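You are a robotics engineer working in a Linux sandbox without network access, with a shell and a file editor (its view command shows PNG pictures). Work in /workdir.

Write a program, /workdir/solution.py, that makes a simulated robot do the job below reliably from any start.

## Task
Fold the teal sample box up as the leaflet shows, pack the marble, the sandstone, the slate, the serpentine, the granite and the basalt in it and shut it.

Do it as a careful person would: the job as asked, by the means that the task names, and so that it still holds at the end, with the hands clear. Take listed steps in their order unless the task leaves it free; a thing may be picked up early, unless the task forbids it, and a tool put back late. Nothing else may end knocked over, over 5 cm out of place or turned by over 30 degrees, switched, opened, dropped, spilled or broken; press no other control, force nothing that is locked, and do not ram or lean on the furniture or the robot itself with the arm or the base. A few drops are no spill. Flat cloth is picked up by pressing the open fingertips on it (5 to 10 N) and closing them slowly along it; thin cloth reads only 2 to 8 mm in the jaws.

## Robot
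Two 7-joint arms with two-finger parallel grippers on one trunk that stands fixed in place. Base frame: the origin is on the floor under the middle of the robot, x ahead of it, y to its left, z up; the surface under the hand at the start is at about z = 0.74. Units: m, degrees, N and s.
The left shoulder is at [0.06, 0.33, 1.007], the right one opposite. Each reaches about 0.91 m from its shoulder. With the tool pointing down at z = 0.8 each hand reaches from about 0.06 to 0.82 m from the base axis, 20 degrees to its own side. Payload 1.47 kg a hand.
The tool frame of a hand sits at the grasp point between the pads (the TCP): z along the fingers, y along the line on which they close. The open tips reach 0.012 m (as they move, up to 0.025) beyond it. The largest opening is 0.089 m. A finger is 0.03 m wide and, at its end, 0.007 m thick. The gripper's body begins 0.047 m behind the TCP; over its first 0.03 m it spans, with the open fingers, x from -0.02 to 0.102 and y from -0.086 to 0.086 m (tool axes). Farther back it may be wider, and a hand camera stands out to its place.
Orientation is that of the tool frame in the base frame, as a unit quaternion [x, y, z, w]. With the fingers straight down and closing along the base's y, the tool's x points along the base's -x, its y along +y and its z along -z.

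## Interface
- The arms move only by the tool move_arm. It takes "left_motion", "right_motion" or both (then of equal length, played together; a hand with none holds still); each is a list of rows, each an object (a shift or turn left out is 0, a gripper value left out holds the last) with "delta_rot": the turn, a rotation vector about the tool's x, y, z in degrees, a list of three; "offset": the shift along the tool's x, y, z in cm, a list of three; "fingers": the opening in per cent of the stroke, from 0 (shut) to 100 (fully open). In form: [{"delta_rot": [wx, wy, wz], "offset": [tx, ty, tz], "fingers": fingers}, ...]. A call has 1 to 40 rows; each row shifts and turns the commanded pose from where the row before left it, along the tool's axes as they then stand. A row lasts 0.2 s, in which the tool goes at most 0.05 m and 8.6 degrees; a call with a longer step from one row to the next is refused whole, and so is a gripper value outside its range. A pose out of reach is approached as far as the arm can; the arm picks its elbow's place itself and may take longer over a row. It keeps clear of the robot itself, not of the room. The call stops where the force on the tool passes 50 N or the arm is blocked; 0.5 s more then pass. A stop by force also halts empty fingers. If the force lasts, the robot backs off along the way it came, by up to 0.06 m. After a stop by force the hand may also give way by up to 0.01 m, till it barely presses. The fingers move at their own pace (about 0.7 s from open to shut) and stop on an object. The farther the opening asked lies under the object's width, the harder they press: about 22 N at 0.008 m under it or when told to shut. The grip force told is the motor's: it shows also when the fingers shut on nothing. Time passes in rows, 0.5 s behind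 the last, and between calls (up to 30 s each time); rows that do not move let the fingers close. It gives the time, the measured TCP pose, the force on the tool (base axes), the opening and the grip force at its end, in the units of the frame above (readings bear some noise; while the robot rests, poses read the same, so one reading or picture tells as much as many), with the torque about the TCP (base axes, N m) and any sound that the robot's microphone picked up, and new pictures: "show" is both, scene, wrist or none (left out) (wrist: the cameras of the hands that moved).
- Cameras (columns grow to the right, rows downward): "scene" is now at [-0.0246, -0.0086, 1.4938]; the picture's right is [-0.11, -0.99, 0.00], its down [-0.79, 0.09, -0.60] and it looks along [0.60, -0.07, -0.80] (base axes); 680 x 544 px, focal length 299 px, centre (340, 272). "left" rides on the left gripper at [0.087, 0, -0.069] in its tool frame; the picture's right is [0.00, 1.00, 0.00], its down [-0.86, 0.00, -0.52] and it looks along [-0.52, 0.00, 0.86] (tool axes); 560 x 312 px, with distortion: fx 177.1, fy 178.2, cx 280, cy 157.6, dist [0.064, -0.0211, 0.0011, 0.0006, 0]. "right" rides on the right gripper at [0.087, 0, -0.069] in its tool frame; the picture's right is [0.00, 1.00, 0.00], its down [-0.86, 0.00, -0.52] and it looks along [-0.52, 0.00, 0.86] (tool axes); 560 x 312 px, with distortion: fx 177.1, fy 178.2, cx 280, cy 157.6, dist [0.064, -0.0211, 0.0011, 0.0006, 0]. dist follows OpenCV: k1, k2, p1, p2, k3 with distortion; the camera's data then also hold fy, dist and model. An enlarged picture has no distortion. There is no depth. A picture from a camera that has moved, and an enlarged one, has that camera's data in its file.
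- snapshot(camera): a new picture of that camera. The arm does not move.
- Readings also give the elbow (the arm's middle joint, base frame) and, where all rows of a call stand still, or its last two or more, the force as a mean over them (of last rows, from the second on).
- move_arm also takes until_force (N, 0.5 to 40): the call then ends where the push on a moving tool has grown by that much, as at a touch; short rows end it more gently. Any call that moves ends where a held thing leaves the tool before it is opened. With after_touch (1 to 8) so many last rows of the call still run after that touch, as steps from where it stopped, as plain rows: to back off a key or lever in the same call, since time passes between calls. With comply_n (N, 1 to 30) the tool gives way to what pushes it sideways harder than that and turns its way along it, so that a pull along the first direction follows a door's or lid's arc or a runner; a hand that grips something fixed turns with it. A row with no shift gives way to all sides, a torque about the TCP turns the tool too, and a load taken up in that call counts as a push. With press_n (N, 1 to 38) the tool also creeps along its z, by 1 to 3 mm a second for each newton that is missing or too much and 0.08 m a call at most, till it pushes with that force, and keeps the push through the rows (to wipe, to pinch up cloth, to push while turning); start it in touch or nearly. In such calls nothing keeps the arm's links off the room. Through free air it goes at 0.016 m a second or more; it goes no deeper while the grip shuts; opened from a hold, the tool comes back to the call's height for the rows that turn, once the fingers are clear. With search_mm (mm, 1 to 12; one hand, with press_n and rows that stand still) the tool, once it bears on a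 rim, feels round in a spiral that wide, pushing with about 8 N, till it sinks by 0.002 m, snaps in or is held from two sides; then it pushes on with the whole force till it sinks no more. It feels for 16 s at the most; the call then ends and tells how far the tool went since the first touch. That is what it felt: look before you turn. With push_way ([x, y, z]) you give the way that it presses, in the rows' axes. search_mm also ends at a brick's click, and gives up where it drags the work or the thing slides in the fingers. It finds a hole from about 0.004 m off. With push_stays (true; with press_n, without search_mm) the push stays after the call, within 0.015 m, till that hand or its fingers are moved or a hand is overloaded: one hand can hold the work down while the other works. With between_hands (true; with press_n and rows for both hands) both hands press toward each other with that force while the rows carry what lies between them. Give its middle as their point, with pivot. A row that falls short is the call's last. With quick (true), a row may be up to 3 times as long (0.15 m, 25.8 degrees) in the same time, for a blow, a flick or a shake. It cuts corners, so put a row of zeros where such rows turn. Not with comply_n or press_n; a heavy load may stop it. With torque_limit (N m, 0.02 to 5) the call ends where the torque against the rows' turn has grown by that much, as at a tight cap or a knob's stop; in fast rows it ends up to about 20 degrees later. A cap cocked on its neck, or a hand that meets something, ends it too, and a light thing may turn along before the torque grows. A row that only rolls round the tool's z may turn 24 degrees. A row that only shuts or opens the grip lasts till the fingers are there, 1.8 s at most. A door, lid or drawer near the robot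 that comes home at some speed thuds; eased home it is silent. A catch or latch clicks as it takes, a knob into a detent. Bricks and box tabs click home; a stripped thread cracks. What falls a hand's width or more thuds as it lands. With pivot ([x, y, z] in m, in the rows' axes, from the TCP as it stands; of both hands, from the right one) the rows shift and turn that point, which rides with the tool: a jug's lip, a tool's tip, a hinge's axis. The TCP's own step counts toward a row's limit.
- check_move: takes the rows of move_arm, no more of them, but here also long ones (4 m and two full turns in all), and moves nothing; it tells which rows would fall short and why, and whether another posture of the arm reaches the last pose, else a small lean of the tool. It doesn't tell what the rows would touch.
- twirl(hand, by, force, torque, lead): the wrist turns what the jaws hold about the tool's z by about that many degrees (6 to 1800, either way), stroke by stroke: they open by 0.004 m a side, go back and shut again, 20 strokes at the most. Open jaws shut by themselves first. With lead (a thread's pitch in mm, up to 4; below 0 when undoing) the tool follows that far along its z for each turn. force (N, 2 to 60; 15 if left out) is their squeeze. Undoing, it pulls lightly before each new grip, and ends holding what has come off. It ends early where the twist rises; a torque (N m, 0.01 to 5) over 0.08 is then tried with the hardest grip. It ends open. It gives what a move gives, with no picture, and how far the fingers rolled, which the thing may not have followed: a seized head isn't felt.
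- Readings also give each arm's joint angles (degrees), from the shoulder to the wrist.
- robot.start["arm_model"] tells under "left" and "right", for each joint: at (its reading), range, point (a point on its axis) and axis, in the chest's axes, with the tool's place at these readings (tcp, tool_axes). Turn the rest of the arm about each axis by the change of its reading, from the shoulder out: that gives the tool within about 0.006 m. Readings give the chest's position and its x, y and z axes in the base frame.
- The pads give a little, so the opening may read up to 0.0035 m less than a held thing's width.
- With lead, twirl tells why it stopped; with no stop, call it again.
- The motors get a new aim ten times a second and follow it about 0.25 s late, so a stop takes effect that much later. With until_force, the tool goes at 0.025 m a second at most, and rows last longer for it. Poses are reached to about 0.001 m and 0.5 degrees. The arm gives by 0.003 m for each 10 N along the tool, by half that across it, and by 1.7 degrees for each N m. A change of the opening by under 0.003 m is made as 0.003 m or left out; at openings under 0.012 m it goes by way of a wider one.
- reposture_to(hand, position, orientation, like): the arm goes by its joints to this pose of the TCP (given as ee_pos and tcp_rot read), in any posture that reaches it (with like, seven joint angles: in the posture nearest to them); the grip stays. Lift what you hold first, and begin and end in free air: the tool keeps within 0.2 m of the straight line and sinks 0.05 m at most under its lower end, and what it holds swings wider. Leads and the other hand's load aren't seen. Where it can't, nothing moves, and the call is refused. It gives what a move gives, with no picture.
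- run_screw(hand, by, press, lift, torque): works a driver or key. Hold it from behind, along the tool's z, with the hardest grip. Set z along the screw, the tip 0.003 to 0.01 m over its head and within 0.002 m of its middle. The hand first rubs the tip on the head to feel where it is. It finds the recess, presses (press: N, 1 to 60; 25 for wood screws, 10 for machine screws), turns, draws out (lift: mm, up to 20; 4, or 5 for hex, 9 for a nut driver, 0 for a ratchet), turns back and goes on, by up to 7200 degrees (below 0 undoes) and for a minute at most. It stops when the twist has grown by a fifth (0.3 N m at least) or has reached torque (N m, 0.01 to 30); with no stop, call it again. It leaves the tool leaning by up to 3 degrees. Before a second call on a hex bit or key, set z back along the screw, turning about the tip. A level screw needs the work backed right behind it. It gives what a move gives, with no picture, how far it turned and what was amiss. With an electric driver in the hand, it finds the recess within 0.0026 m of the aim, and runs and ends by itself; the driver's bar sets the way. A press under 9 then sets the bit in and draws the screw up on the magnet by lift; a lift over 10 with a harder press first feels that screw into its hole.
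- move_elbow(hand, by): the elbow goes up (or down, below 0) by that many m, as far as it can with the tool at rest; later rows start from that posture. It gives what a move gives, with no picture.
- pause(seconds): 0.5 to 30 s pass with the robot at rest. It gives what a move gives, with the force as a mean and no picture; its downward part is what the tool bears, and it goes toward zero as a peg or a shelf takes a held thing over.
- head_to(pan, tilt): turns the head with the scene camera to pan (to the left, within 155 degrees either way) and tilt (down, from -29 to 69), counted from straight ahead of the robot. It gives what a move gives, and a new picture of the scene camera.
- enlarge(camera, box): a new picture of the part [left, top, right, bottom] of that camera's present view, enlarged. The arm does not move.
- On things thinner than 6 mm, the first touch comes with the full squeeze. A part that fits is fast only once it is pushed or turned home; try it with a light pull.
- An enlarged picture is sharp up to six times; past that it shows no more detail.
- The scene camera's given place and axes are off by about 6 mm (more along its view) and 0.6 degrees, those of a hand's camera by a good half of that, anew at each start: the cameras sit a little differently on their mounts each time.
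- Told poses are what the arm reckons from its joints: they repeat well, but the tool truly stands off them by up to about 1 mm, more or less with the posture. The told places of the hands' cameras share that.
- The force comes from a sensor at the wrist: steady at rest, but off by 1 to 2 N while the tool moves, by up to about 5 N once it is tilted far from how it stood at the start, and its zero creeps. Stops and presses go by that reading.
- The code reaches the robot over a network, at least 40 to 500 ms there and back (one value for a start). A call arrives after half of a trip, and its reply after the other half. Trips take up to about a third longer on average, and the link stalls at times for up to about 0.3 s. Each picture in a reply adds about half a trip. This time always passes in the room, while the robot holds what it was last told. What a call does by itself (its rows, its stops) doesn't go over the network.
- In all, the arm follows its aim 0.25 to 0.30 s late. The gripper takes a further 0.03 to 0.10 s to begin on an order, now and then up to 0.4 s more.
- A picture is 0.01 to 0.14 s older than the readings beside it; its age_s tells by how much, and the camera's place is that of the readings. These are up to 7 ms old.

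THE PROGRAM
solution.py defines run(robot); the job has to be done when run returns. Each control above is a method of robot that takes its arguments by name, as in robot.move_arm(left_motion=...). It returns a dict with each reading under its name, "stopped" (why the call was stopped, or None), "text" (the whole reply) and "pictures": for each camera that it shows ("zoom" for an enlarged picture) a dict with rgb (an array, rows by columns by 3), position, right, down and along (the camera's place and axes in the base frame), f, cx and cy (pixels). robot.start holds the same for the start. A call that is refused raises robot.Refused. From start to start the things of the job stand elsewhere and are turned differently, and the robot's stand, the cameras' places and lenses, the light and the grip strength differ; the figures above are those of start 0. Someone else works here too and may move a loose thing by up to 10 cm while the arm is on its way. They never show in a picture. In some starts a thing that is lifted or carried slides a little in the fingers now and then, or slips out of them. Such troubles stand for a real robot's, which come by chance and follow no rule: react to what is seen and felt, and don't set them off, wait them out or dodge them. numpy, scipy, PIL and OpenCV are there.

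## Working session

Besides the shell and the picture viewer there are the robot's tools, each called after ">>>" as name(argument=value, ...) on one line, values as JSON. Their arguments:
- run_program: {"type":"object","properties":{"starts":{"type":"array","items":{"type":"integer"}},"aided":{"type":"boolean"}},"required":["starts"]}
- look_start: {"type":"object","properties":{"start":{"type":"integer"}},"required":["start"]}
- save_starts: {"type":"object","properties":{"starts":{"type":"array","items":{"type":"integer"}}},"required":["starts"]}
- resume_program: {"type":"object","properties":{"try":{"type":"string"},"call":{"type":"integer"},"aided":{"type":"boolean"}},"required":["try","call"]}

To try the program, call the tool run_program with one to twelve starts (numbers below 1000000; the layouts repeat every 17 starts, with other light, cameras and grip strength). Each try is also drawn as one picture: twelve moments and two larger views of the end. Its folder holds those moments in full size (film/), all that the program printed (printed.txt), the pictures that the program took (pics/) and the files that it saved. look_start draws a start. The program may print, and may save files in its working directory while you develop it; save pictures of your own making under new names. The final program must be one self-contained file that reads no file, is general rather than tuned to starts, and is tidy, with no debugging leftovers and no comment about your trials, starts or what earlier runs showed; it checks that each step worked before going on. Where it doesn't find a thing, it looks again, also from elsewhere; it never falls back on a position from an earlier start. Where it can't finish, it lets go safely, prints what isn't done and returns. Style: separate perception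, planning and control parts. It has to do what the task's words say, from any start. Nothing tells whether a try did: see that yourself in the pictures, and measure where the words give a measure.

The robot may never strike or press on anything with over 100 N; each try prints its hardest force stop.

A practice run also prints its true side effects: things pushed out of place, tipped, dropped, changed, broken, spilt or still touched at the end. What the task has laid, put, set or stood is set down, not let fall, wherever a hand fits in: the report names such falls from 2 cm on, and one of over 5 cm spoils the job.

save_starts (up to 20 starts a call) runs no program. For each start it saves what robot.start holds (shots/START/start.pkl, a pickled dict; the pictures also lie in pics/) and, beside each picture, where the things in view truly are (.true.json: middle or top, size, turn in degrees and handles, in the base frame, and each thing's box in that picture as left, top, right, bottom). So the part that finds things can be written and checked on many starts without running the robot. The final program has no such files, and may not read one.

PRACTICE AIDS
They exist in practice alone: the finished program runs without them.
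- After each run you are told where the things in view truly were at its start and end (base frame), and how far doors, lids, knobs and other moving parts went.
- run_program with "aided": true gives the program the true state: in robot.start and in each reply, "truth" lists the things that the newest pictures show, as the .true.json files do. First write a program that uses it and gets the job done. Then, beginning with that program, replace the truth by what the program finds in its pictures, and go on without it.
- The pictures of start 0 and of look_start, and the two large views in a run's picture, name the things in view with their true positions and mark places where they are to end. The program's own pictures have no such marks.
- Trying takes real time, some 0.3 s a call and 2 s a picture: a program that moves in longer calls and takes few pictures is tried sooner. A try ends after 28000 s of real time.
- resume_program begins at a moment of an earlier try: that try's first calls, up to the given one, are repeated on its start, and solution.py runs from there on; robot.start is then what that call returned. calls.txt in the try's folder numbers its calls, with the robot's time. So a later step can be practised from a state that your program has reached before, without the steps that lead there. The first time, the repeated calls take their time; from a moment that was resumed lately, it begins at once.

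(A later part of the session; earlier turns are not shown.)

```bash
cd /workdir && wc -l src/*.py && cat build.py
```

```text
  152 src/a_geometry.py
  219 src/b_see.py
  266 src/c_see2.py
  459 src/d_plan.py
  166 src/e_control.py
  410 src/f_job.py
 1672 total
"""build.py final | dev [run state-number] [stop=goal]"""
import sys,glob,pickle,zlib,base64
s="".join(open(f).read() for f in sorted(glob.glob('/workdir/src/*.py')))
if sys.argv[1]=='dev':
    w=open('/workdir/dev/wrap.py').read(); a=[x for x in sys.argv[2:] if not x.startswith('stop=')]
    for x in sys.argv[2:]:
        if x.startswith('stop='): w=w.replace("STOP_AFTER = None","STOP_AFTER = %r"%x[5:])
    if a:
        n,goal,st=pickle.load(open(f'/workdir/runs/{a[0]}/state{a[1]}.pkl','rb')); print(n,goal)
        w=w.replace("RESUME = None","RESUME = (%r,%r)"%(goal,base64.b64encode(zlib.compress(pickle.dumps(st))).decode()))
    s+=w
open('/workdir/solution.py','w').write(s); compile(s,'solution.py','exec')
```

```bash
cd /workdir && cat src/a_geometry.py src/b_see.py
```

```text
"""Fold the teal sample box as the leaflet shows, pack the six stones in it and shut it.

Parts: geometry, perception, planning, control and the job itself. Lengths are in mm and angles in degrees.
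The box frame has u toward the lid, v to the left and w up from the table.
"""
import itertools
import re
from collections import namedtuple
from contextlib import suppress

import cv2
import numpy as np
from scipy.optimize import linear_sum_assignment
from scipy.spatial.transform import Rotation

# ======================================================================================================================
# Geometry
# ======================================================================================================================

LEFT, RIGHT = 1, -1
FRONT, BACK = -1, 1
HAND = {LEFT: "left", RIGHT: "right"}
END = {FRONT: "front", BACK: "back"}
UP = np.array([0.0, 0.0, 1.0])
TABLE_Z = 740.0

CARD = 3.0
SIDE_HINGE, WALL_HINGE, WING_HINGE = 111.5, 66.5, 107.0
EAR_HINGE = {FRONT: -64.0, BACK: 63.2}
WALL, LID, SIDE_EDGE = 51.0, 123.0, 162.7

STONES = ("marble", "sandstone", "slate", "serpentine", "granite", "basalt")
STONE_SIZE = np.array([55.0, 40.0, 20.0])
LABEL_SIZE, LABEL_OFFSET = (51.0, 13.5), 10.5

Panel = namedtuple("Panel", "parent hinge outward outline")


class Trouble(Exception):
    """A step cannot be finished."""


def sin(angle):
    return np.sin(np.radians(angle))


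def cos(angle):
    return np.cos(np.radians(angle))


def unit(vector):
    vector = np.asarray(vector, float)
    return vector / np.linalg.norm(vector, axis=-1, keepdims=True)


def turn(axis, angle):
    """The rotation matrix for an angle about an axis."""
    return cv2.Rodrigues(np.radians(angle) * np.asarray(axis, float))[0]


def angle_between(first, second):
    return np.degrees(np.arccos(np.clip((np.trace(first.T @ second) - 1) / 2, -1, 1)))


def wrap(angle, period=360.0):
    return (angle + period / 2) % period - period / 2


def blank_panels():
    """The panels of the flat blank, each after the one that it hangs on."""

    def both_halves(half):
        return np.array(half + [(u, -v) for u, v in reversed(half)], float)

    panels = {
        "floor": Panel(None, (0, 0), (1, 0), both_halves([(-66.5, 111.5), (66.5, 111.5)])),
        "front wall": Panel("floor", (-66.5, 0), (-1, 0), both_halves([(-117.5, 113), (-66.5, 113)])),
        "wall top": Panel("front wall", (-117.5, 0), (-1, 0), both_halves([(-124.5, 109.1), (-117.5, 109.1)])),
        "inner wall": Panel("wall top", (-124.5, 0), (-1, 0), both_halves(
            [(-173.5, 45), (-176.5, 46.5), (-176.5, 78.5), (-173.5, 80), (-173.5, 106.1), (-124.5, 109)])),
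        "back wall": Panel("floor", (66.5, 0), (1, 0), both_halves([(66.5, 111.6), (117.5, 111.6)])),
        "lid": Panel("back wall", (117.5, 0), (1, 0), both_halves([(117.5, 107.7), (240.5, 107.7)])),
        "tuck flap": Panel("lid", (240.5, 0), (1, 0), both_halves([(240.5, 102.2), (283.1, 90.5)])),
    }
    ear = np.array([(0, 115.3), (0, 160.8), (38.5, 160.8), (58.7, 151), (58.7, 115.3)])
    side = np.array([(EAR_HINGE[FRONT], SIDE_HINGE), (EAR_HINGE[FRONT], SIDE_EDGE), (EAR_HINGE[BACK], SIDE_EDGE),
                     (EAR_HINGE[BACK], SIDE_HINGE)])
    wing = np.array([(123.9, 107), (124.8, 113), (128.8, 120.5), (137.6, 130.2), (152.3, 140.5), (170.5, 150.1),
                     (217.3, 150.1), (234.1, 107)])
    for s, hand in HAND.items():
        panels[hand + " side"] = Panel("floor", (0, s * SIDE_HINGE), (0, s), side * (1, s))
        for e, end in END.items():
            panels[f"{hand} {end} ear"] = Panel(hand + " side", (EAR_HINGE[e], 0), (e, 0), ear * (e, s) + (EAR_HINGE[e], 0))
        panels[hand + " wing"] = Panel("lid", (0, s * WING_HINGE), (0, s), wing * (1, s))
    return panels


PANELS = blank_panels()


class Frame:
    """A place on the table, turned about the vertical."""

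    def __init__(self, origin, yaw):
        self.origin = np.array(origin, float)
        self.yaw = float(yaw)
        self.axes = turn(UP, yaw)

    def point(self, *local):
        return self.origin + self.axes @ local

    def local(self, point):
        return (point - self.origin) @ self.axes


class Box(Frame):
    """Where the box stands and how far each of its panels is folded up."""

    def __init__(self, origin, yaw, folds=None):
        super().__init__(origin, yaw)
        self.folds = dict.fromkeys(PANELS, 0.0) | (folds or {})

    def but(self, origin=None, yaw=None, folds=None):
        return Box(self.origin if origin is None else origin, self.yaw if yaw is None else yaw,
                   self.folds | (folds or {}))

    def placements(self):
        """For each panel, the rotation and shift that take its points from the flat blank to the base frame."""
        placed = {None: (self.axes, self.origin)}
        for name, panel in PANELS.items():
            axes, shift = placed[panel.parent]
            fold = turn((panel.outward[1], -panel.outward[0], 0), self.folds[name])
            hinge = np.array([*panel.hinge, CARD / 2])
            placed[name] = (axes @ fold, shift + axes @ (hinge - fold @ hinge))
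        return (np.array([placed[name][0] for name in PANELS]), np.array([placed[name][1] for name in PANELS]))

    def corners(self, names=PANELS):
        """The corners of these panels, in the base frame."""
        return np.vstack([np.column_stack([panel.outline, np.full(len(panel.outline), CARD / 2)]) @ axes.T + shift
                          for (name, panel), axes, shift in zip(PANELS.items(), *self.placements()) if name in names])


class Stone(Frame):
    """A block by the middle of its foot; its size is along its own x, y and z."""

    def __init__(self, origin, yaw, size=STONE_SIZE):
        super().__init__(origin, yaw)
        self.size = np.array(size, float)

    def but(self, origin, yaw):
        return Stone(origin, yaw, self.size)


# ======================================================================================================================
# Perception
# ======================================================================================================================

# The stones' colours, as logarithms of red, green and blue relative to the paper of their labels.
STONE_COLOURS = {"marble": (-0.13, -0.16, -0.2), "sandstone": (-0.21, -0.4, -0.78), "slate": (-1.3, -1.33, -1.33),
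                 "serpentine": (-0.69, -0.51, -0.68), "granite": (-0.32, -0.63, -0.74), "basalt": (-0.76, -0.79, -0.78)}

Sighting = namedtuple("Sighting", "stone score colour paper")


def sample(image, pixels):
    """The image's values at these (column, row) places, in the places' shape."""
    flat = np.clip(pixels.reshape(-1, 2), -9, 9999).astype(np.float32)
    rows = np.resize(flat, (len(flat) // 1024 + 1, 1024, 2)) if len(flat) else np.zeros((1, 1, 2), np.float32)
    values = cv2.remap(image, rows, None, cv2.INTER_LINEAR, borderMode=cv2.BORDER_REPLICATE)
    return values.reshape(-1, *image.shape[2:])[:len(flat)].reshape(pixels.shape[:-1] + image.shape[2:])


class View:
    """A picture with its camera. The mount is how far the camera sits off its told place: a shift and a turn."""

    def __init__(self, picture, camera, mount):
        self.camera = camera
        self.rgb = np.asarray(picture["rgb"], np.float32)
        self.size = np.array(self.rgb.shape[1::-1])
        self.told_place = np.array(picture["position"]) * 1000
        told = np.column_stack([picture["right"], picture["down"], picture["along"]])
        self.told_axes = Rotation.from_matrix(told).as_matrix()
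        self.focal = np.array([picture["f"], picture.get("fy", picture["f"])])
        self.centre = np.array([picture["cx"], picture["cy"]]) - 0.5
        self.dist = np.array(picture.get("dist", np.zeros(5)), float)
        self.set_mount(mount)
        red, green, blue = cv2.split(cv2.GaussianBlur(self.rgb, (0, 0), 0.7))
        self.tealness = green - 0.9 * red
        self.teal = np.clip((np.minimum(green, 1.1 * blue) - red) / (green + 15) * 5 - 0.6, 0, 1)

    def set_mount(self, mount):
        self.place = self.told_place + self.told_axes @ mount[:3]
        self.axes = self.told_axes @ turn(mount[3:], 1)

    def project(self, points):
        local = (points - self.place) @ self.axes
        x, y = np.moveaxis(local[..., :2] / np.maximum(local[..., 2:], 1), -1, 0)
        if self.dist.any():
            k1, k2, p1, p2, k3 = self.dist
            r2 = np.minimum(x * x + y * y, 3.5)
            gain = 1 + r2 * (k1 + r2 * (k2 + r2 * k3))
            x, y = (x * gain + 2 * p1 * x * y + p2 * (r2 + 2 * x * x), y * gain + p1 * (r2 + 2 * y * y) + 2 * p2 * x * y)
        return np.stack([x, y], -1) * self.focal + self.centre

    def rays(self, pixels):
        flat = (pixels - self.centre) / self.focal
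        if self.dist.any():
            flat = cv2.undistortPoints(flat.reshape(-1, 1, 2), np.eye(3), self.dist).reshape(-1, 2)
        return np.column_stack([flat, np.ones(len(flat))]) @ self.axes.T

    def on_level(self, pixels, height):
        rays = self.rays(pixels)
        return self.place + rays * ((height - self.place[2]) / np.minimum(rays[:, 2:], -0.05))

    def shows(self, pixels, margin=4):
        return np.all((pixels > margin) & (pixels < self.size - 1 - margin), axis=-1)


class CardModel:
    """Tells what a camera sees of a box: which panel a ray meets, and where teal faces end."""

    SCALE, CORNER = 4, np.array([-190.0, -175.0])

    def __init__(self):
        self.chart = np.full((490 * self.SCALE, 350 * self.SCALE), -1, np.int8)
        points, along, outward, owner = [], [], [], []
        for index, panel in enumerate(PANELS.values()):
            outline = panel.outline
            cells = ((outline - self.CORNER) * self.SCALE - 0.5)[:, ::-1]
            cv2.fillPoly(self.chart, [np.round(cells * 16).astype(np.int32)], index, shift=4)
            sense = np.sign(cv2.contourArea(outline.astype(np.float32), True))
            for first, second in zip(outline, np.roll(outline, -1, axis=0)):
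                length = np.linalg.norm(second - first)
                way = (second - first) / length
                for run in np.linspace(2, length - 2, int(length / 5)):
                    points.append(first + run * way)
                    along.append([*way, 0])
                    outward.append([sense * way[1], -sense * way[0], 0])
                    owner.append(index)
        self.points, self.along, self.outward, self.owner = map(np.array, (points, along, outward, owner))
        self.cut = self.panel_at(self.points + self.outward[:, :2]) < 0

    def panel_at(self, flat):
        cells = np.clip((flat - self.CORNER) * self.SCALE, 0, np.array(self.chart.shape) - 1).astype(int)
        return self.chart[cells[..., 0], cells[..., 1]]

    def cast(self, placements, eye, rays):
        """For each ray, the panel that it meets first (-1 for none), whether on a face, and how far out."""
        axes, shifts = placements
        eyes = np.einsum("pij,pi->pj", axes, eye - shifts)[:, None]
        ways = rays @ axes
        rise = np.where(np.abs(ways[..., 2]) < 1e-6, 1e-6, ways[..., 2])
        near, far = np.sort([-eyes[..., 2] / rise, (CARD - eyes[..., 2]) / rise], axis=0)
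        own = np.arange(len(axes))[:, None]
        face, through = (self.panel_at(eyes[..., :2] + depth[..., None] * ways[..., :2]) == own for depth in (near, far))
        depths = np.where(face, near, np.where(through, (near + far) / 2, np.inf))
        first, each = depths.argmin(0), np.arange(len(rays))
        return np.where(np.isfinite(depths[first, each]), first, -1), face[first, each], depths[first, each]

    def place(self, placements, chosen, heights):
        axes, shifts = (part[self.owner[chosen]] for part in placements)
        return np.einsum("nij,nj->ni", axes, np.column_stack([self.points[chosen], heights])) + shifts

    def outline(self, box, view, panels=None):
        """The visible points where a teal face ends: which, on what face, their pixels and their outward normals."""
        placements = box.placements()
        chosen = np.arange(len(self.points))
        if panels is not None:
            chosen = chosen[np.isin(self.owner, [list(PANELS).index(name) for name in panels])]
        axes, shifts = (part[self.owner[chosen]] for part in placements)
        heights = np.where(np.einsum("ni,ni->n", axes[..., 2], view.place - shifts) > 0, CARD, 0)
        points = self.place(placements, chosen, heights)
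        pixels = view.project(points)
        along, outward = (view.project(points + np.einsum("nij,nj->ni", axes, way[chosen])) - pixels
                          for way in (self.along, self.outward))
        normals = unit(along[:, ::-1] * (1, -1) + 1e-9)
        normals *= np.where(np.sum(normals * outward, 1) > 0, 1, -1)[:, None]
        inner, inner_face, _ = self.cast(placements, view.place, view.rays(pixels - 2.5 * normals))
        outer, outer_face, _ = self.cast(placements, view.place, view.rays(pixels + 1.8 * normals))
        ends = (outer < 0) | (self.cut[chosen] & ~outer_face & (outer == self.owner[chosen]))
        seen = view.shows(pixels) & (inner == self.owner[chosen]) & inner_face & ends
        return chosen[seen], heights[seen], pixels[seen], normals[seen]


MODEL = CardModel()


def find_edges(view, pixels, normals, reach):
    """Where teal ends along each normal, in pixels from the given place, and how clear that edge is (0 to 1)."""
    steps = np.arange(-reach - 1.5, reach + 1.75, 0.5)
    profile = sample(view.tealness, pixels[:, None] + steps[:, None] * normals[:, None])
    drop = (profile[:, :-4] - profile[:, 4:]) / (np.maximum(profile[:, :-4], 0) + 30)
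    steep = profile[:, :-4] - profile[:, 4:]
    best = (steep[:, 1:-1] * (1 - 0.4 * np.abs(steps[3:-3]) / reach)).argmax(1) + 1
    before, peak, after = (steep[np.arange(len(best)), best + k] for k in (-1, 0, 1))
    fine = np.clip((before - after) / np.minimum(2 * (before - 2 * peak + after), -1e-6), -1, 1)
    offsets = steps[2:-2][best] + 0.5 * fine
    behind = sample(view.teal, pixels + (offsets[:, None] - 2.5) * normals)
    return offsets, np.clip(drop[np.arange(len(best)), best] * 5 - 0.4, 0, 1) * np.minimum(2 * behind, 1)


def adjust(make, start, spread, views, reaches):
    """Moves the numbers from which make builds a box (and sets the views' mounts) till its outline fits the views."""
    values, spread = np.array(start, float), np.asarray(spread, float)
    for reach in reaches:
        box = make(values)
        matches = []
        for view in views:
            chosen, heights, pixels, normals = MODEL.outline(box, view)
            offsets, clear = find_edges(view, pixels, normals, reach)
            matches.append((view, chosen, heights, pixels + offsets[:, None] * normals, normals, clear))

        def misses(trial):
            placements = make(trial).placements()
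            return np.concatenate([np.sum((view.project(MODEL.place(placements, chosen, heights)) - found) * normals, 1)
                                   for view, chosen, heights, found, normals, _ in matches])

        miss = misses(values)
        slopes = np.column_stack([(misses(values + step) - miss) * 100 for step in np.diag(spread / 100)])
        clear, change = np.concatenate([match[-1] for match in matches]), np.zeros(len(values))
        for width in (reach, reach / 2, reach / 3):
            weights = clear / (1 + ((miss + slopes @ change) / width) ** 2) ** 2
            change = -np.linalg.solve(slopes.T * weights @ slopes + np.eye(len(values)),
                                      slopes.T @ (weights * miss) + (values - start) / spread)
        values += change * spread
    return make(values), values


def support(box, view, panels=None):
    """For each visible point of the box's outline, how well the view bears it out (0 to 1)."""
    _, _, pixels, normals = MODEL.outline(box, view, panels)
    offsets, clear = find_edges(view, pixels, normals, 3)
    return clear * np.exp(-(offsets / 2) ** 2)


def search_box(box, view, shifts, turns):
    """The place and turn, out of those given, at which the box covers the view's teal best."""
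    _, _, pixels, normals = MODEL.outline(box, view)
    placements, every = box.placements(), max(1, len(pixels) // 120)
    pixels, normals = pixels[::every], normals[::every]
    depths = MODEL.cast(placements, view.place, view.rays(pixels - 2.5 * normals))[2]
    margin = 9 * view.focal[0] / depths[:, None]
    rays = view.rays(np.vstack([pixels - margin * normals, pixels + margin * normals]))
    signs = np.where(MODEL.cast(placements, view.place, rays)[0] < 0, -1.0, 1.0)
    probes = box.local(view.place + rays * np.tile(depths, 2)[:, None])
    soft = cv2.GaussianBlur(view.teal, (0, 0), float(np.median(margin)) / 3)
    origins = box.origin + np.array([(x, y, 0) for x in shifts for y in shifts])
    scores = np.array([sample(soft, view.project(origins[:, None] + probes @ turn(UP, box.yaw + yaw).T)) @ signs
                       for yaw in turns])
    best_turn, best_origin = np.unravel_index(scores.argmax(), scores.shape)
    return box.but(origins[best_origin], box.yaw + turns[best_turn])


def calibrate(box, views):
    """Finds the flat blank and the cameras' mounts together, from views of it out of different poses."""
    cameras = sorted({view.camera for view in views})
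    mount_spread = np.array([4, 4, 8, 0.4, 0.4, 0.4])
    pose_spread = np.repeat([0.5, 0.07], 3)

    def make(values):
        mounts, slips = np.split(values[4:].reshape(-1, 6), [len(cameras)])
        for view, slip in zip(views, slips):
            view.set_mount(mounts[cameras.index(view.camera)] + slip)
        return box.but(values[:3], values[3])

    spread = np.concatenate([[30, 30, 3, 5]] + [mount_spread * (1 if name == "scene" else 0.6) for name in cameras]
                            + [pose_spread * (0.01 if view.camera == "scene" else 1) for view in views])
    start = np.r_[box.origin, box.yaw, np.zeros(len(spread) - 4)]
    box, values = adjust(make, start, spread, views, (12, 8, 5, 3, 2, 2))
    return box, dict(zip(cameras, values[4:].reshape(-1, 6)))
```

```bash
cd /workdir && cat src/c_see2.py
```

```text
def hanging_on(name):
    """The panel and all that hang on it."""
    family = [name]
    for other, panel in PANELS.items():
        if panel.parent in family:
            family.append(other)
    return family


def search_fold(box, view, name, low, high):
    """The fold of one panel, within the range, that explains the view best."""
    family = hanging_on(name)
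    radius = max(np.max((PANELS[other].outline - PANELS[name].hinge) @ PANELS[name].outward) for other in family)
    trials = [box.but(folds={name: fold}) for fold in np.arange(low, high + 1, min(3, np.degrees(4 / radius)))]
    hull = view.project(np.vstack([trial.corners(family) for trial in trials]))
    first, last = np.maximum(hull.min(0), 0), np.minimum(hull.max(0), view.size - 1)
    pitch = max(4, np.sqrt(abs(np.prod(last - first)) / 1500))
    pixels = np.mgrid[first[0]:last[0]:pitch, first[1]:last[1]:pitch].reshape(2, -1).T
    rays, teal = view.rays(pixels), sample(view.teal, pixels) - 0.5

    def score(trial):
        covered = MODEL.cast(trial.placements(), view.place, rays)[0] >= 0
        surprise = abs(trial.folds[name] - box.folds[name]) / 8
        return teal[covered].sum() * pitch ** 2 / 40 + np.sum(support(trial, view) - 0.3) - surprise

    return max(trials, key=score)


def fit_box(box, view, moved):
    """The box as the view shows it, given how it last stood and the ranges of the folds that may have changed."""
    for shifts, turns in (((0,), (0,)), (np.arange(-30, 31, 5.0), np.arange(-10, 11, 2.0)),
                          (np.arange(-160, 161, 10.0), np.arange(-48, 49, 4.0))):
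        found = search_box(box, view, shifts, turns) if len(shifts) > 1 else box
        found = refine_box(found, [view], [], (10, 6, 3))
        for name in PANELS:
            if name in moved:
                found = search_fold(found, view, name, *moved[name])
        found = refine_box(found, [view], list(PANELS)[1:], (8, 5, 3, 2))
        if np.mean(support(found, view)) > 0.7:
            return found
    return None


def refine_box(box, views, names, reaches, doubt=2):
    """Fits the box's place and these folds to the views."""
    def make(values):
        return box.but([*values[:2], box.origin[2]], values[2], dict(zip(names, values[3:])))

    start = [*box.origin[:2], box.yaw, *(box.folds[name] for name in names)]
    return adjust(make, start, [10, 10, 3] + [doubt] * len(names), views, reaches)[0]


def stray_teal(box, before, now):
    """The area in mm² of teal that a view shows where neither the box nor the earlier, like view had any."""
    known = (before.teal > 0.3).astype(np.uint8)
    for name in PANELS:
        cv2.fillConvexPoly(known, cv2.convexHull(now.project(box.corners([name])).astype(np.int32)), 1)
    stray = (now.teal > 0.7) & (cv2.dilate(known, np.ones((9, 9), np.uint8)) == 0)
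    stray = cv2.erode(stray.astype(np.uint8), np.ones((2, 2), np.uint8))
    return stray.sum() * (np.linalg.norm(box.origin - now.place) / now.focal[0]) ** 2


class TableMap:
    """A map of the table's top and of the leaflet on it, from a whole scene view of the flat blank."""

    CELL, CORNER, SHAPE = 4.0, np.array([100.0, -700.0]), (240, 350)

    def __init__(self, view, box):
        self.height = box.origin[2]
        self.cells = np.indices(self.SHAPE).transpose(1, 2, 0) * self.CELL + self.CORNER
        pixels = view.project(self.at_height(self.height))
        _, green, blue = cv2.split(sample(view.rgb, pixels))
        blank = self.hull(self.index(box.corners())[:, ::-1])
        around = cv2.dilate(blank, self.disc(100)) > blank
        yellow = (green - blue) / (green + 10)
        wood = (yellow > 0.65 * np.percentile(yellow[around], 70)) & (green > 0.7 * np.median(green[around]))
        wood = cv2.morphologyEx((wood & view.shows(pixels)).astype(np.uint8), cv2.MORPH_OPEN, self.disc(16))
        parts = cv2.connectedComponents(wood)[1]
        top = self.hull(np.argwhere(np.isin(parts, parts[around & (wood > 0)]))[:, ::-1])
        near = (cv2.dilate(blank, self.disc(16)) == 0) & (cv2.dilate(top, self.disc(100)) > 0)
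        teal = (sample(view.teal, pixels) > 0.2) & near
        drawings = cv2.morphologyEx(teal.astype(np.uint8), cv2.MORPH_OPEN, self.disc(12))
        self.leaflet = cv2.dilate(self.hull(np.argwhere(drawings)[:, ::-1]), np.ones((23, 23), np.uint8))
        self.room = cv2.distanceTransform(top & ~self.leaflet, cv2.DIST_L2, 5) * self.CELL

    def disc(self, radius):
        return cv2.getStructuringElement(cv2.MORPH_ELLIPSE, (2 * int(radius / self.CELL) + 1,) * 2)

    def hull(self, cells):
        mask = np.zeros(self.SHAPE, np.uint8)
        return cv2.fillConvexPoly(mask, cv2.convexHull(cells.astype(np.int32)), 1) if len(cells) else mask

    def at_height(self, height):
        return np.dstack([self.cells, np.full(self.SHAPE, height)])

    def index(self, points):
        return np.clip(np.round((points[..., :2] - self.CORNER) / self.CELL), 0, np.array(self.SHAPE) - 1).astype(int)

    def margin(self, points):
        """How far each point lies from the table's edges and from the leaflet."""
        index = self.index(np.asarray(points))
        return self.room[index[..., 0], index[..., 1]]

    def leaflet_points(self):
        """Points round the leaflet, whose stand leans back."""
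        rim = self.cells[self.leaflet > cv2.erode(self.leaflet, self.disc(4))][::4]
        return np.array([(x + 0.4 * w, y, self.height + w) for x, y in rim for w in range(0, 281, 20)]).reshape(-1, 3)


def stone_probes(size, step):
    """For each edge of a block's top, foot and label, pairs of points a step inside and outside it."""
    length, width, height = size
    rectangles = [(length, width, 0, height), (length, width, 0, 0), (*LABEL_SIZE, LABEL_OFFSET, height)]
    probes = []
    for long, short, offset, level in rectangles:
        for normal in np.array([(1, 0), (0, 1), (-1, 0), (0, -1)]):
            run = np.linspace(-0.42, 0.42, 7)[:, None] * normal[::-1]
            line = (normal / 2 + run) * (long, short) + (0, offset)
            probes.append([np.column_stack([line + side * step * normal, np.full(7, level)]) for side in (-1, 1)])
    return np.array(probes)


def search_stone(view, stone, shifts, turns, step):
    """The place and turn, out of those given, at which a block's edges show best, with how well (0 to 1)."""
    scale = view.focal[0] / np.linalg.norm(stone.origin - view.place)
    image = cv2.GaussianBlur(np.log(view.rgb + 25), (0, 0), max(0.5, 0.5 * step * scale))
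    probes = stone_probes(stone.size, step)
    origins = stone.origin + np.array([(x, y, 0) for x in shifts for y in shifts])
    centres = view.project(origins) - view.project(stone.origin)
    best = (-1, stone)
    for yaw in stone.yaw + turns:
        trial = stone.but(stone.origin, yaw)
        eye = trial.local(view.place)
        facing = np.array([eye[0], eye[1], -eye[0], -eye[1]]) - np.tile(stone.size[:2] / 2, 2) > 0.12 * eye[2]
        colours = sample(image, centres[:, None, None, None] + view.project(trial.origin + probes @ trial.axes.T)).mean(3)
        steps = colours[:, :, 0] - colours[:, :, 1]
        contrast = np.where(np.arange(12) < 8, np.linalg.norm(steps, axis=-1), np.maximum(steps[..., 2] * 1.5, 0))
        weights = np.r_[np.ones(4), facing, np.array([0.3, 0.5, 0.3, 0.8]) * (stone.size[2] == STONE_SIZE[2])]
        scores = contrast / (contrast + 0.25) @ weights / weights.sum()
        if scores.max() > best[0]:
            best = (scores.max(), trial.but(origins[scores.argmax()], yaw))
    return best


def fit_stone(view, guess, shift, twist):
    """The stone within a shift and a twist of the guess, and how well it shows."""
    _, stone = search_stone(view, guess, np.arange(-shift, shift + 1, 3.0), np.arange(-twist, twist + 1, 8.0), 2.5)
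    _, stone = search_stone(view, stone, np.arange(-3, 3.1, 1), np.arange(-6, 6.1, 2), 1.6)
    score, stone = search_stone(view, stone, np.arange(-1, 1.1, 0.33), np.arange(-2, 2.1, 0.7), 1.3)
    return stone, score


def stone_colours(view, stone):
    """The logarithms of the colours of the stone's top and of its label's paper."""
    def patch(middle, half):
        grid = np.mgrid[-1:1:15j, -1:1:7j].reshape(2, -1).T * half + (0, middle)
        top = np.column_stack([grid, np.full(len(grid), stone.size[2])])
        return sample(view.rgb, view.project(stone.origin + top @ stone.axes.T))

    return np.log(patch(-9, (22, 7)).mean(0) + 5), np.log(np.percentile(patch(LABEL_OFFSET, (21, 5)), 80, axis=0) + 5)


def spot_stones(view, table, box):
    """The sightings of blocks on the table around the box."""
    top = table.at_height(table.height + STONE_SIZE[2])
    pixels = view.project(top)
    grey = np.log(view.rgb[..., 1] + 25)
    busy = np.hypot(cv2.Sobel(grey, -1, 1, 0), cv2.Sobel(grey, -1, 0, 1))
    hidden = np.zeros(grey.shape, np.uint8)
    for name in PANELS:
        cv2.fillConvexPoly(hidden, cv2.convexHull(view.project(box.corners([name])).astype(np.int32)), 1)
    busy = np.clip(busy - 0.3, 0, 1) * (cv2.dilate(hidden, np.ones((11, 11), np.uint8)) == 0)
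    busy = sample(cv2.GaussianBlur(busy, (0, 0), 2), pixels) * (table.room > 0) * view.shows(pixels)
    busy = cv2.GaussianBlur(busy, (0, 0), 11 / table.CELL)
    peaks = (busy == cv2.dilate(busy, table.disc(28))) & (busy > 0.04) & view.shows(pixels, 25) & (table.room > 10)
    found = []
    for place in top[peaks][np.argsort(-busy[peaks])][:9]:
        stone, score = fit_stone(view, Stone([*place[:2], table.height], 0), 15, 180)
        if score > 0.4:
            found.append(Sighting(stone, score, *stone_colours(view, stone)))
    return found


def name_stones(sightings, white, names):
    """Tells by their colours which of the sightings are these stones."""
    distinct = []
    for sighting in sorted(sightings, key=lambda one: -one.score):
        if all(np.linalg.norm(sighting.stone.origin - other.stone.origin) > 30 for other in distinct):
            distinct.append(sighting)
    costs = np.array([[np.linalg.norm(one.colour - white - STONE_COLOURS[name]) + 2 * max(0, 0.55 - one.score)
                       for one in distinct] for name in names]).reshape(len(names), -1)
    return {names[row]: distinct[column].stone for row, column in zip(*linear_sum_assignment(np.minimum(costs, 0.5)))
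            if costs[row, column] < 0.35}


class Eyes:
    """Takes pictures and keeps what has been learnt about the cameras."""

    def __init__(self, robot):
        self.robot = robot
        self.mounts = {name: np.zeros(6) for name in ("scene", *HAND.values())}
        self.scene = self.window = self.last_look = self.white = None

    def snapshot(self, camera):
        view = View(self.robot.snapshot(camera=camera)["pictures"][camera], camera, self.mounts[camera])
        if camera == "scene":
            self.scene = view
        return view

    def enlarge(self, window):
        return View(self.robot.enlarge(camera="scene", box=window)["pictures"]["zoom"], "scene", self.mounts["scene"])

    def window_on(self, points, least=0.25):
        """A part of the scene picture that holds these points and has at least that share of its width."""
        pixels, size = self.scene.project(np.atleast_2d(points)), self.scene.size
        span = size * np.clip(np.max((np.ptp(pixels, axis=0) + 16) / size), least, 1)
        corner = np.clip((pixels.min(0) + pixels.max(0) - span) / 2, 0, size - span)
        return [int(value) for value in (*corner, *(corner + span))]

    def look_at(self, guesses, moved):
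        """The box after a step that may have changed these folds, or None. The likelier guess comes first."""
        for least in (0.25, 0.4):
            self.window = self.window_on(np.vstack([guess.corners() for guess in guesses]), least)
            self.last_look = self.enlarge(self.window)
            for guess in guesses:
                found = fit_box(guess, self.last_look, moved)
                if found:
                    return found
        return None

    def box_has_moved(self, box):
        return stray_teal(box, self.last_look, self.enlarge(self.window)) > 300

    def find_blank(self):
        """The flat blank, looked for with the head as it stands and then turned."""
        for head in (None, (0, 55), (25, 50), (-25, 50)):
            if head:
                self.robot.head_to(pan=head[0], tilt=head[1])
            guess = search_box(Box((530, 0, TABLE_Z), 0), self.snapshot("scene"), np.arange(-270, 271, 10.0),
                               np.arange(-60, 61, 4.0))
            found = self.look_at([guess], {})
            if found:
                return Box(found.origin, found.yaw)
        raise Trouble("the flat box is not to be seen")

    def find_stones(self, names, table, box):
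        """Those of the stones that can be seen on the table."""
        sightings, found = [], {}
        for x, y in ((560, 300), (560, -290), (760, -200), (760, 250), (400, 400), (400, -400), (400, 0), (700, -500),
                     (650, 500)):
            sightings += spot_stones(self.enlarge(self.window_on([x, y, table.height], 0.28)), table, box)
            if sightings:
                best = sorted(sightings, key=lambda one: -one.score)[:3]
                white = np.median([one.paper for one in best], axis=0) if self.white is None else self.white
                found = name_stones(sightings, white, names)
                if len(found) == len(names):
                    self.white = white
                    break
        return found

    def check_stone(self, s, guess):
        """The stone near the guess as a hand's camera sees it, or None."""
        stone, score = fit_stone(self.snapshot(HAND[s]), guess, 6, 8)
        return stone if score > 0.36 else None
```

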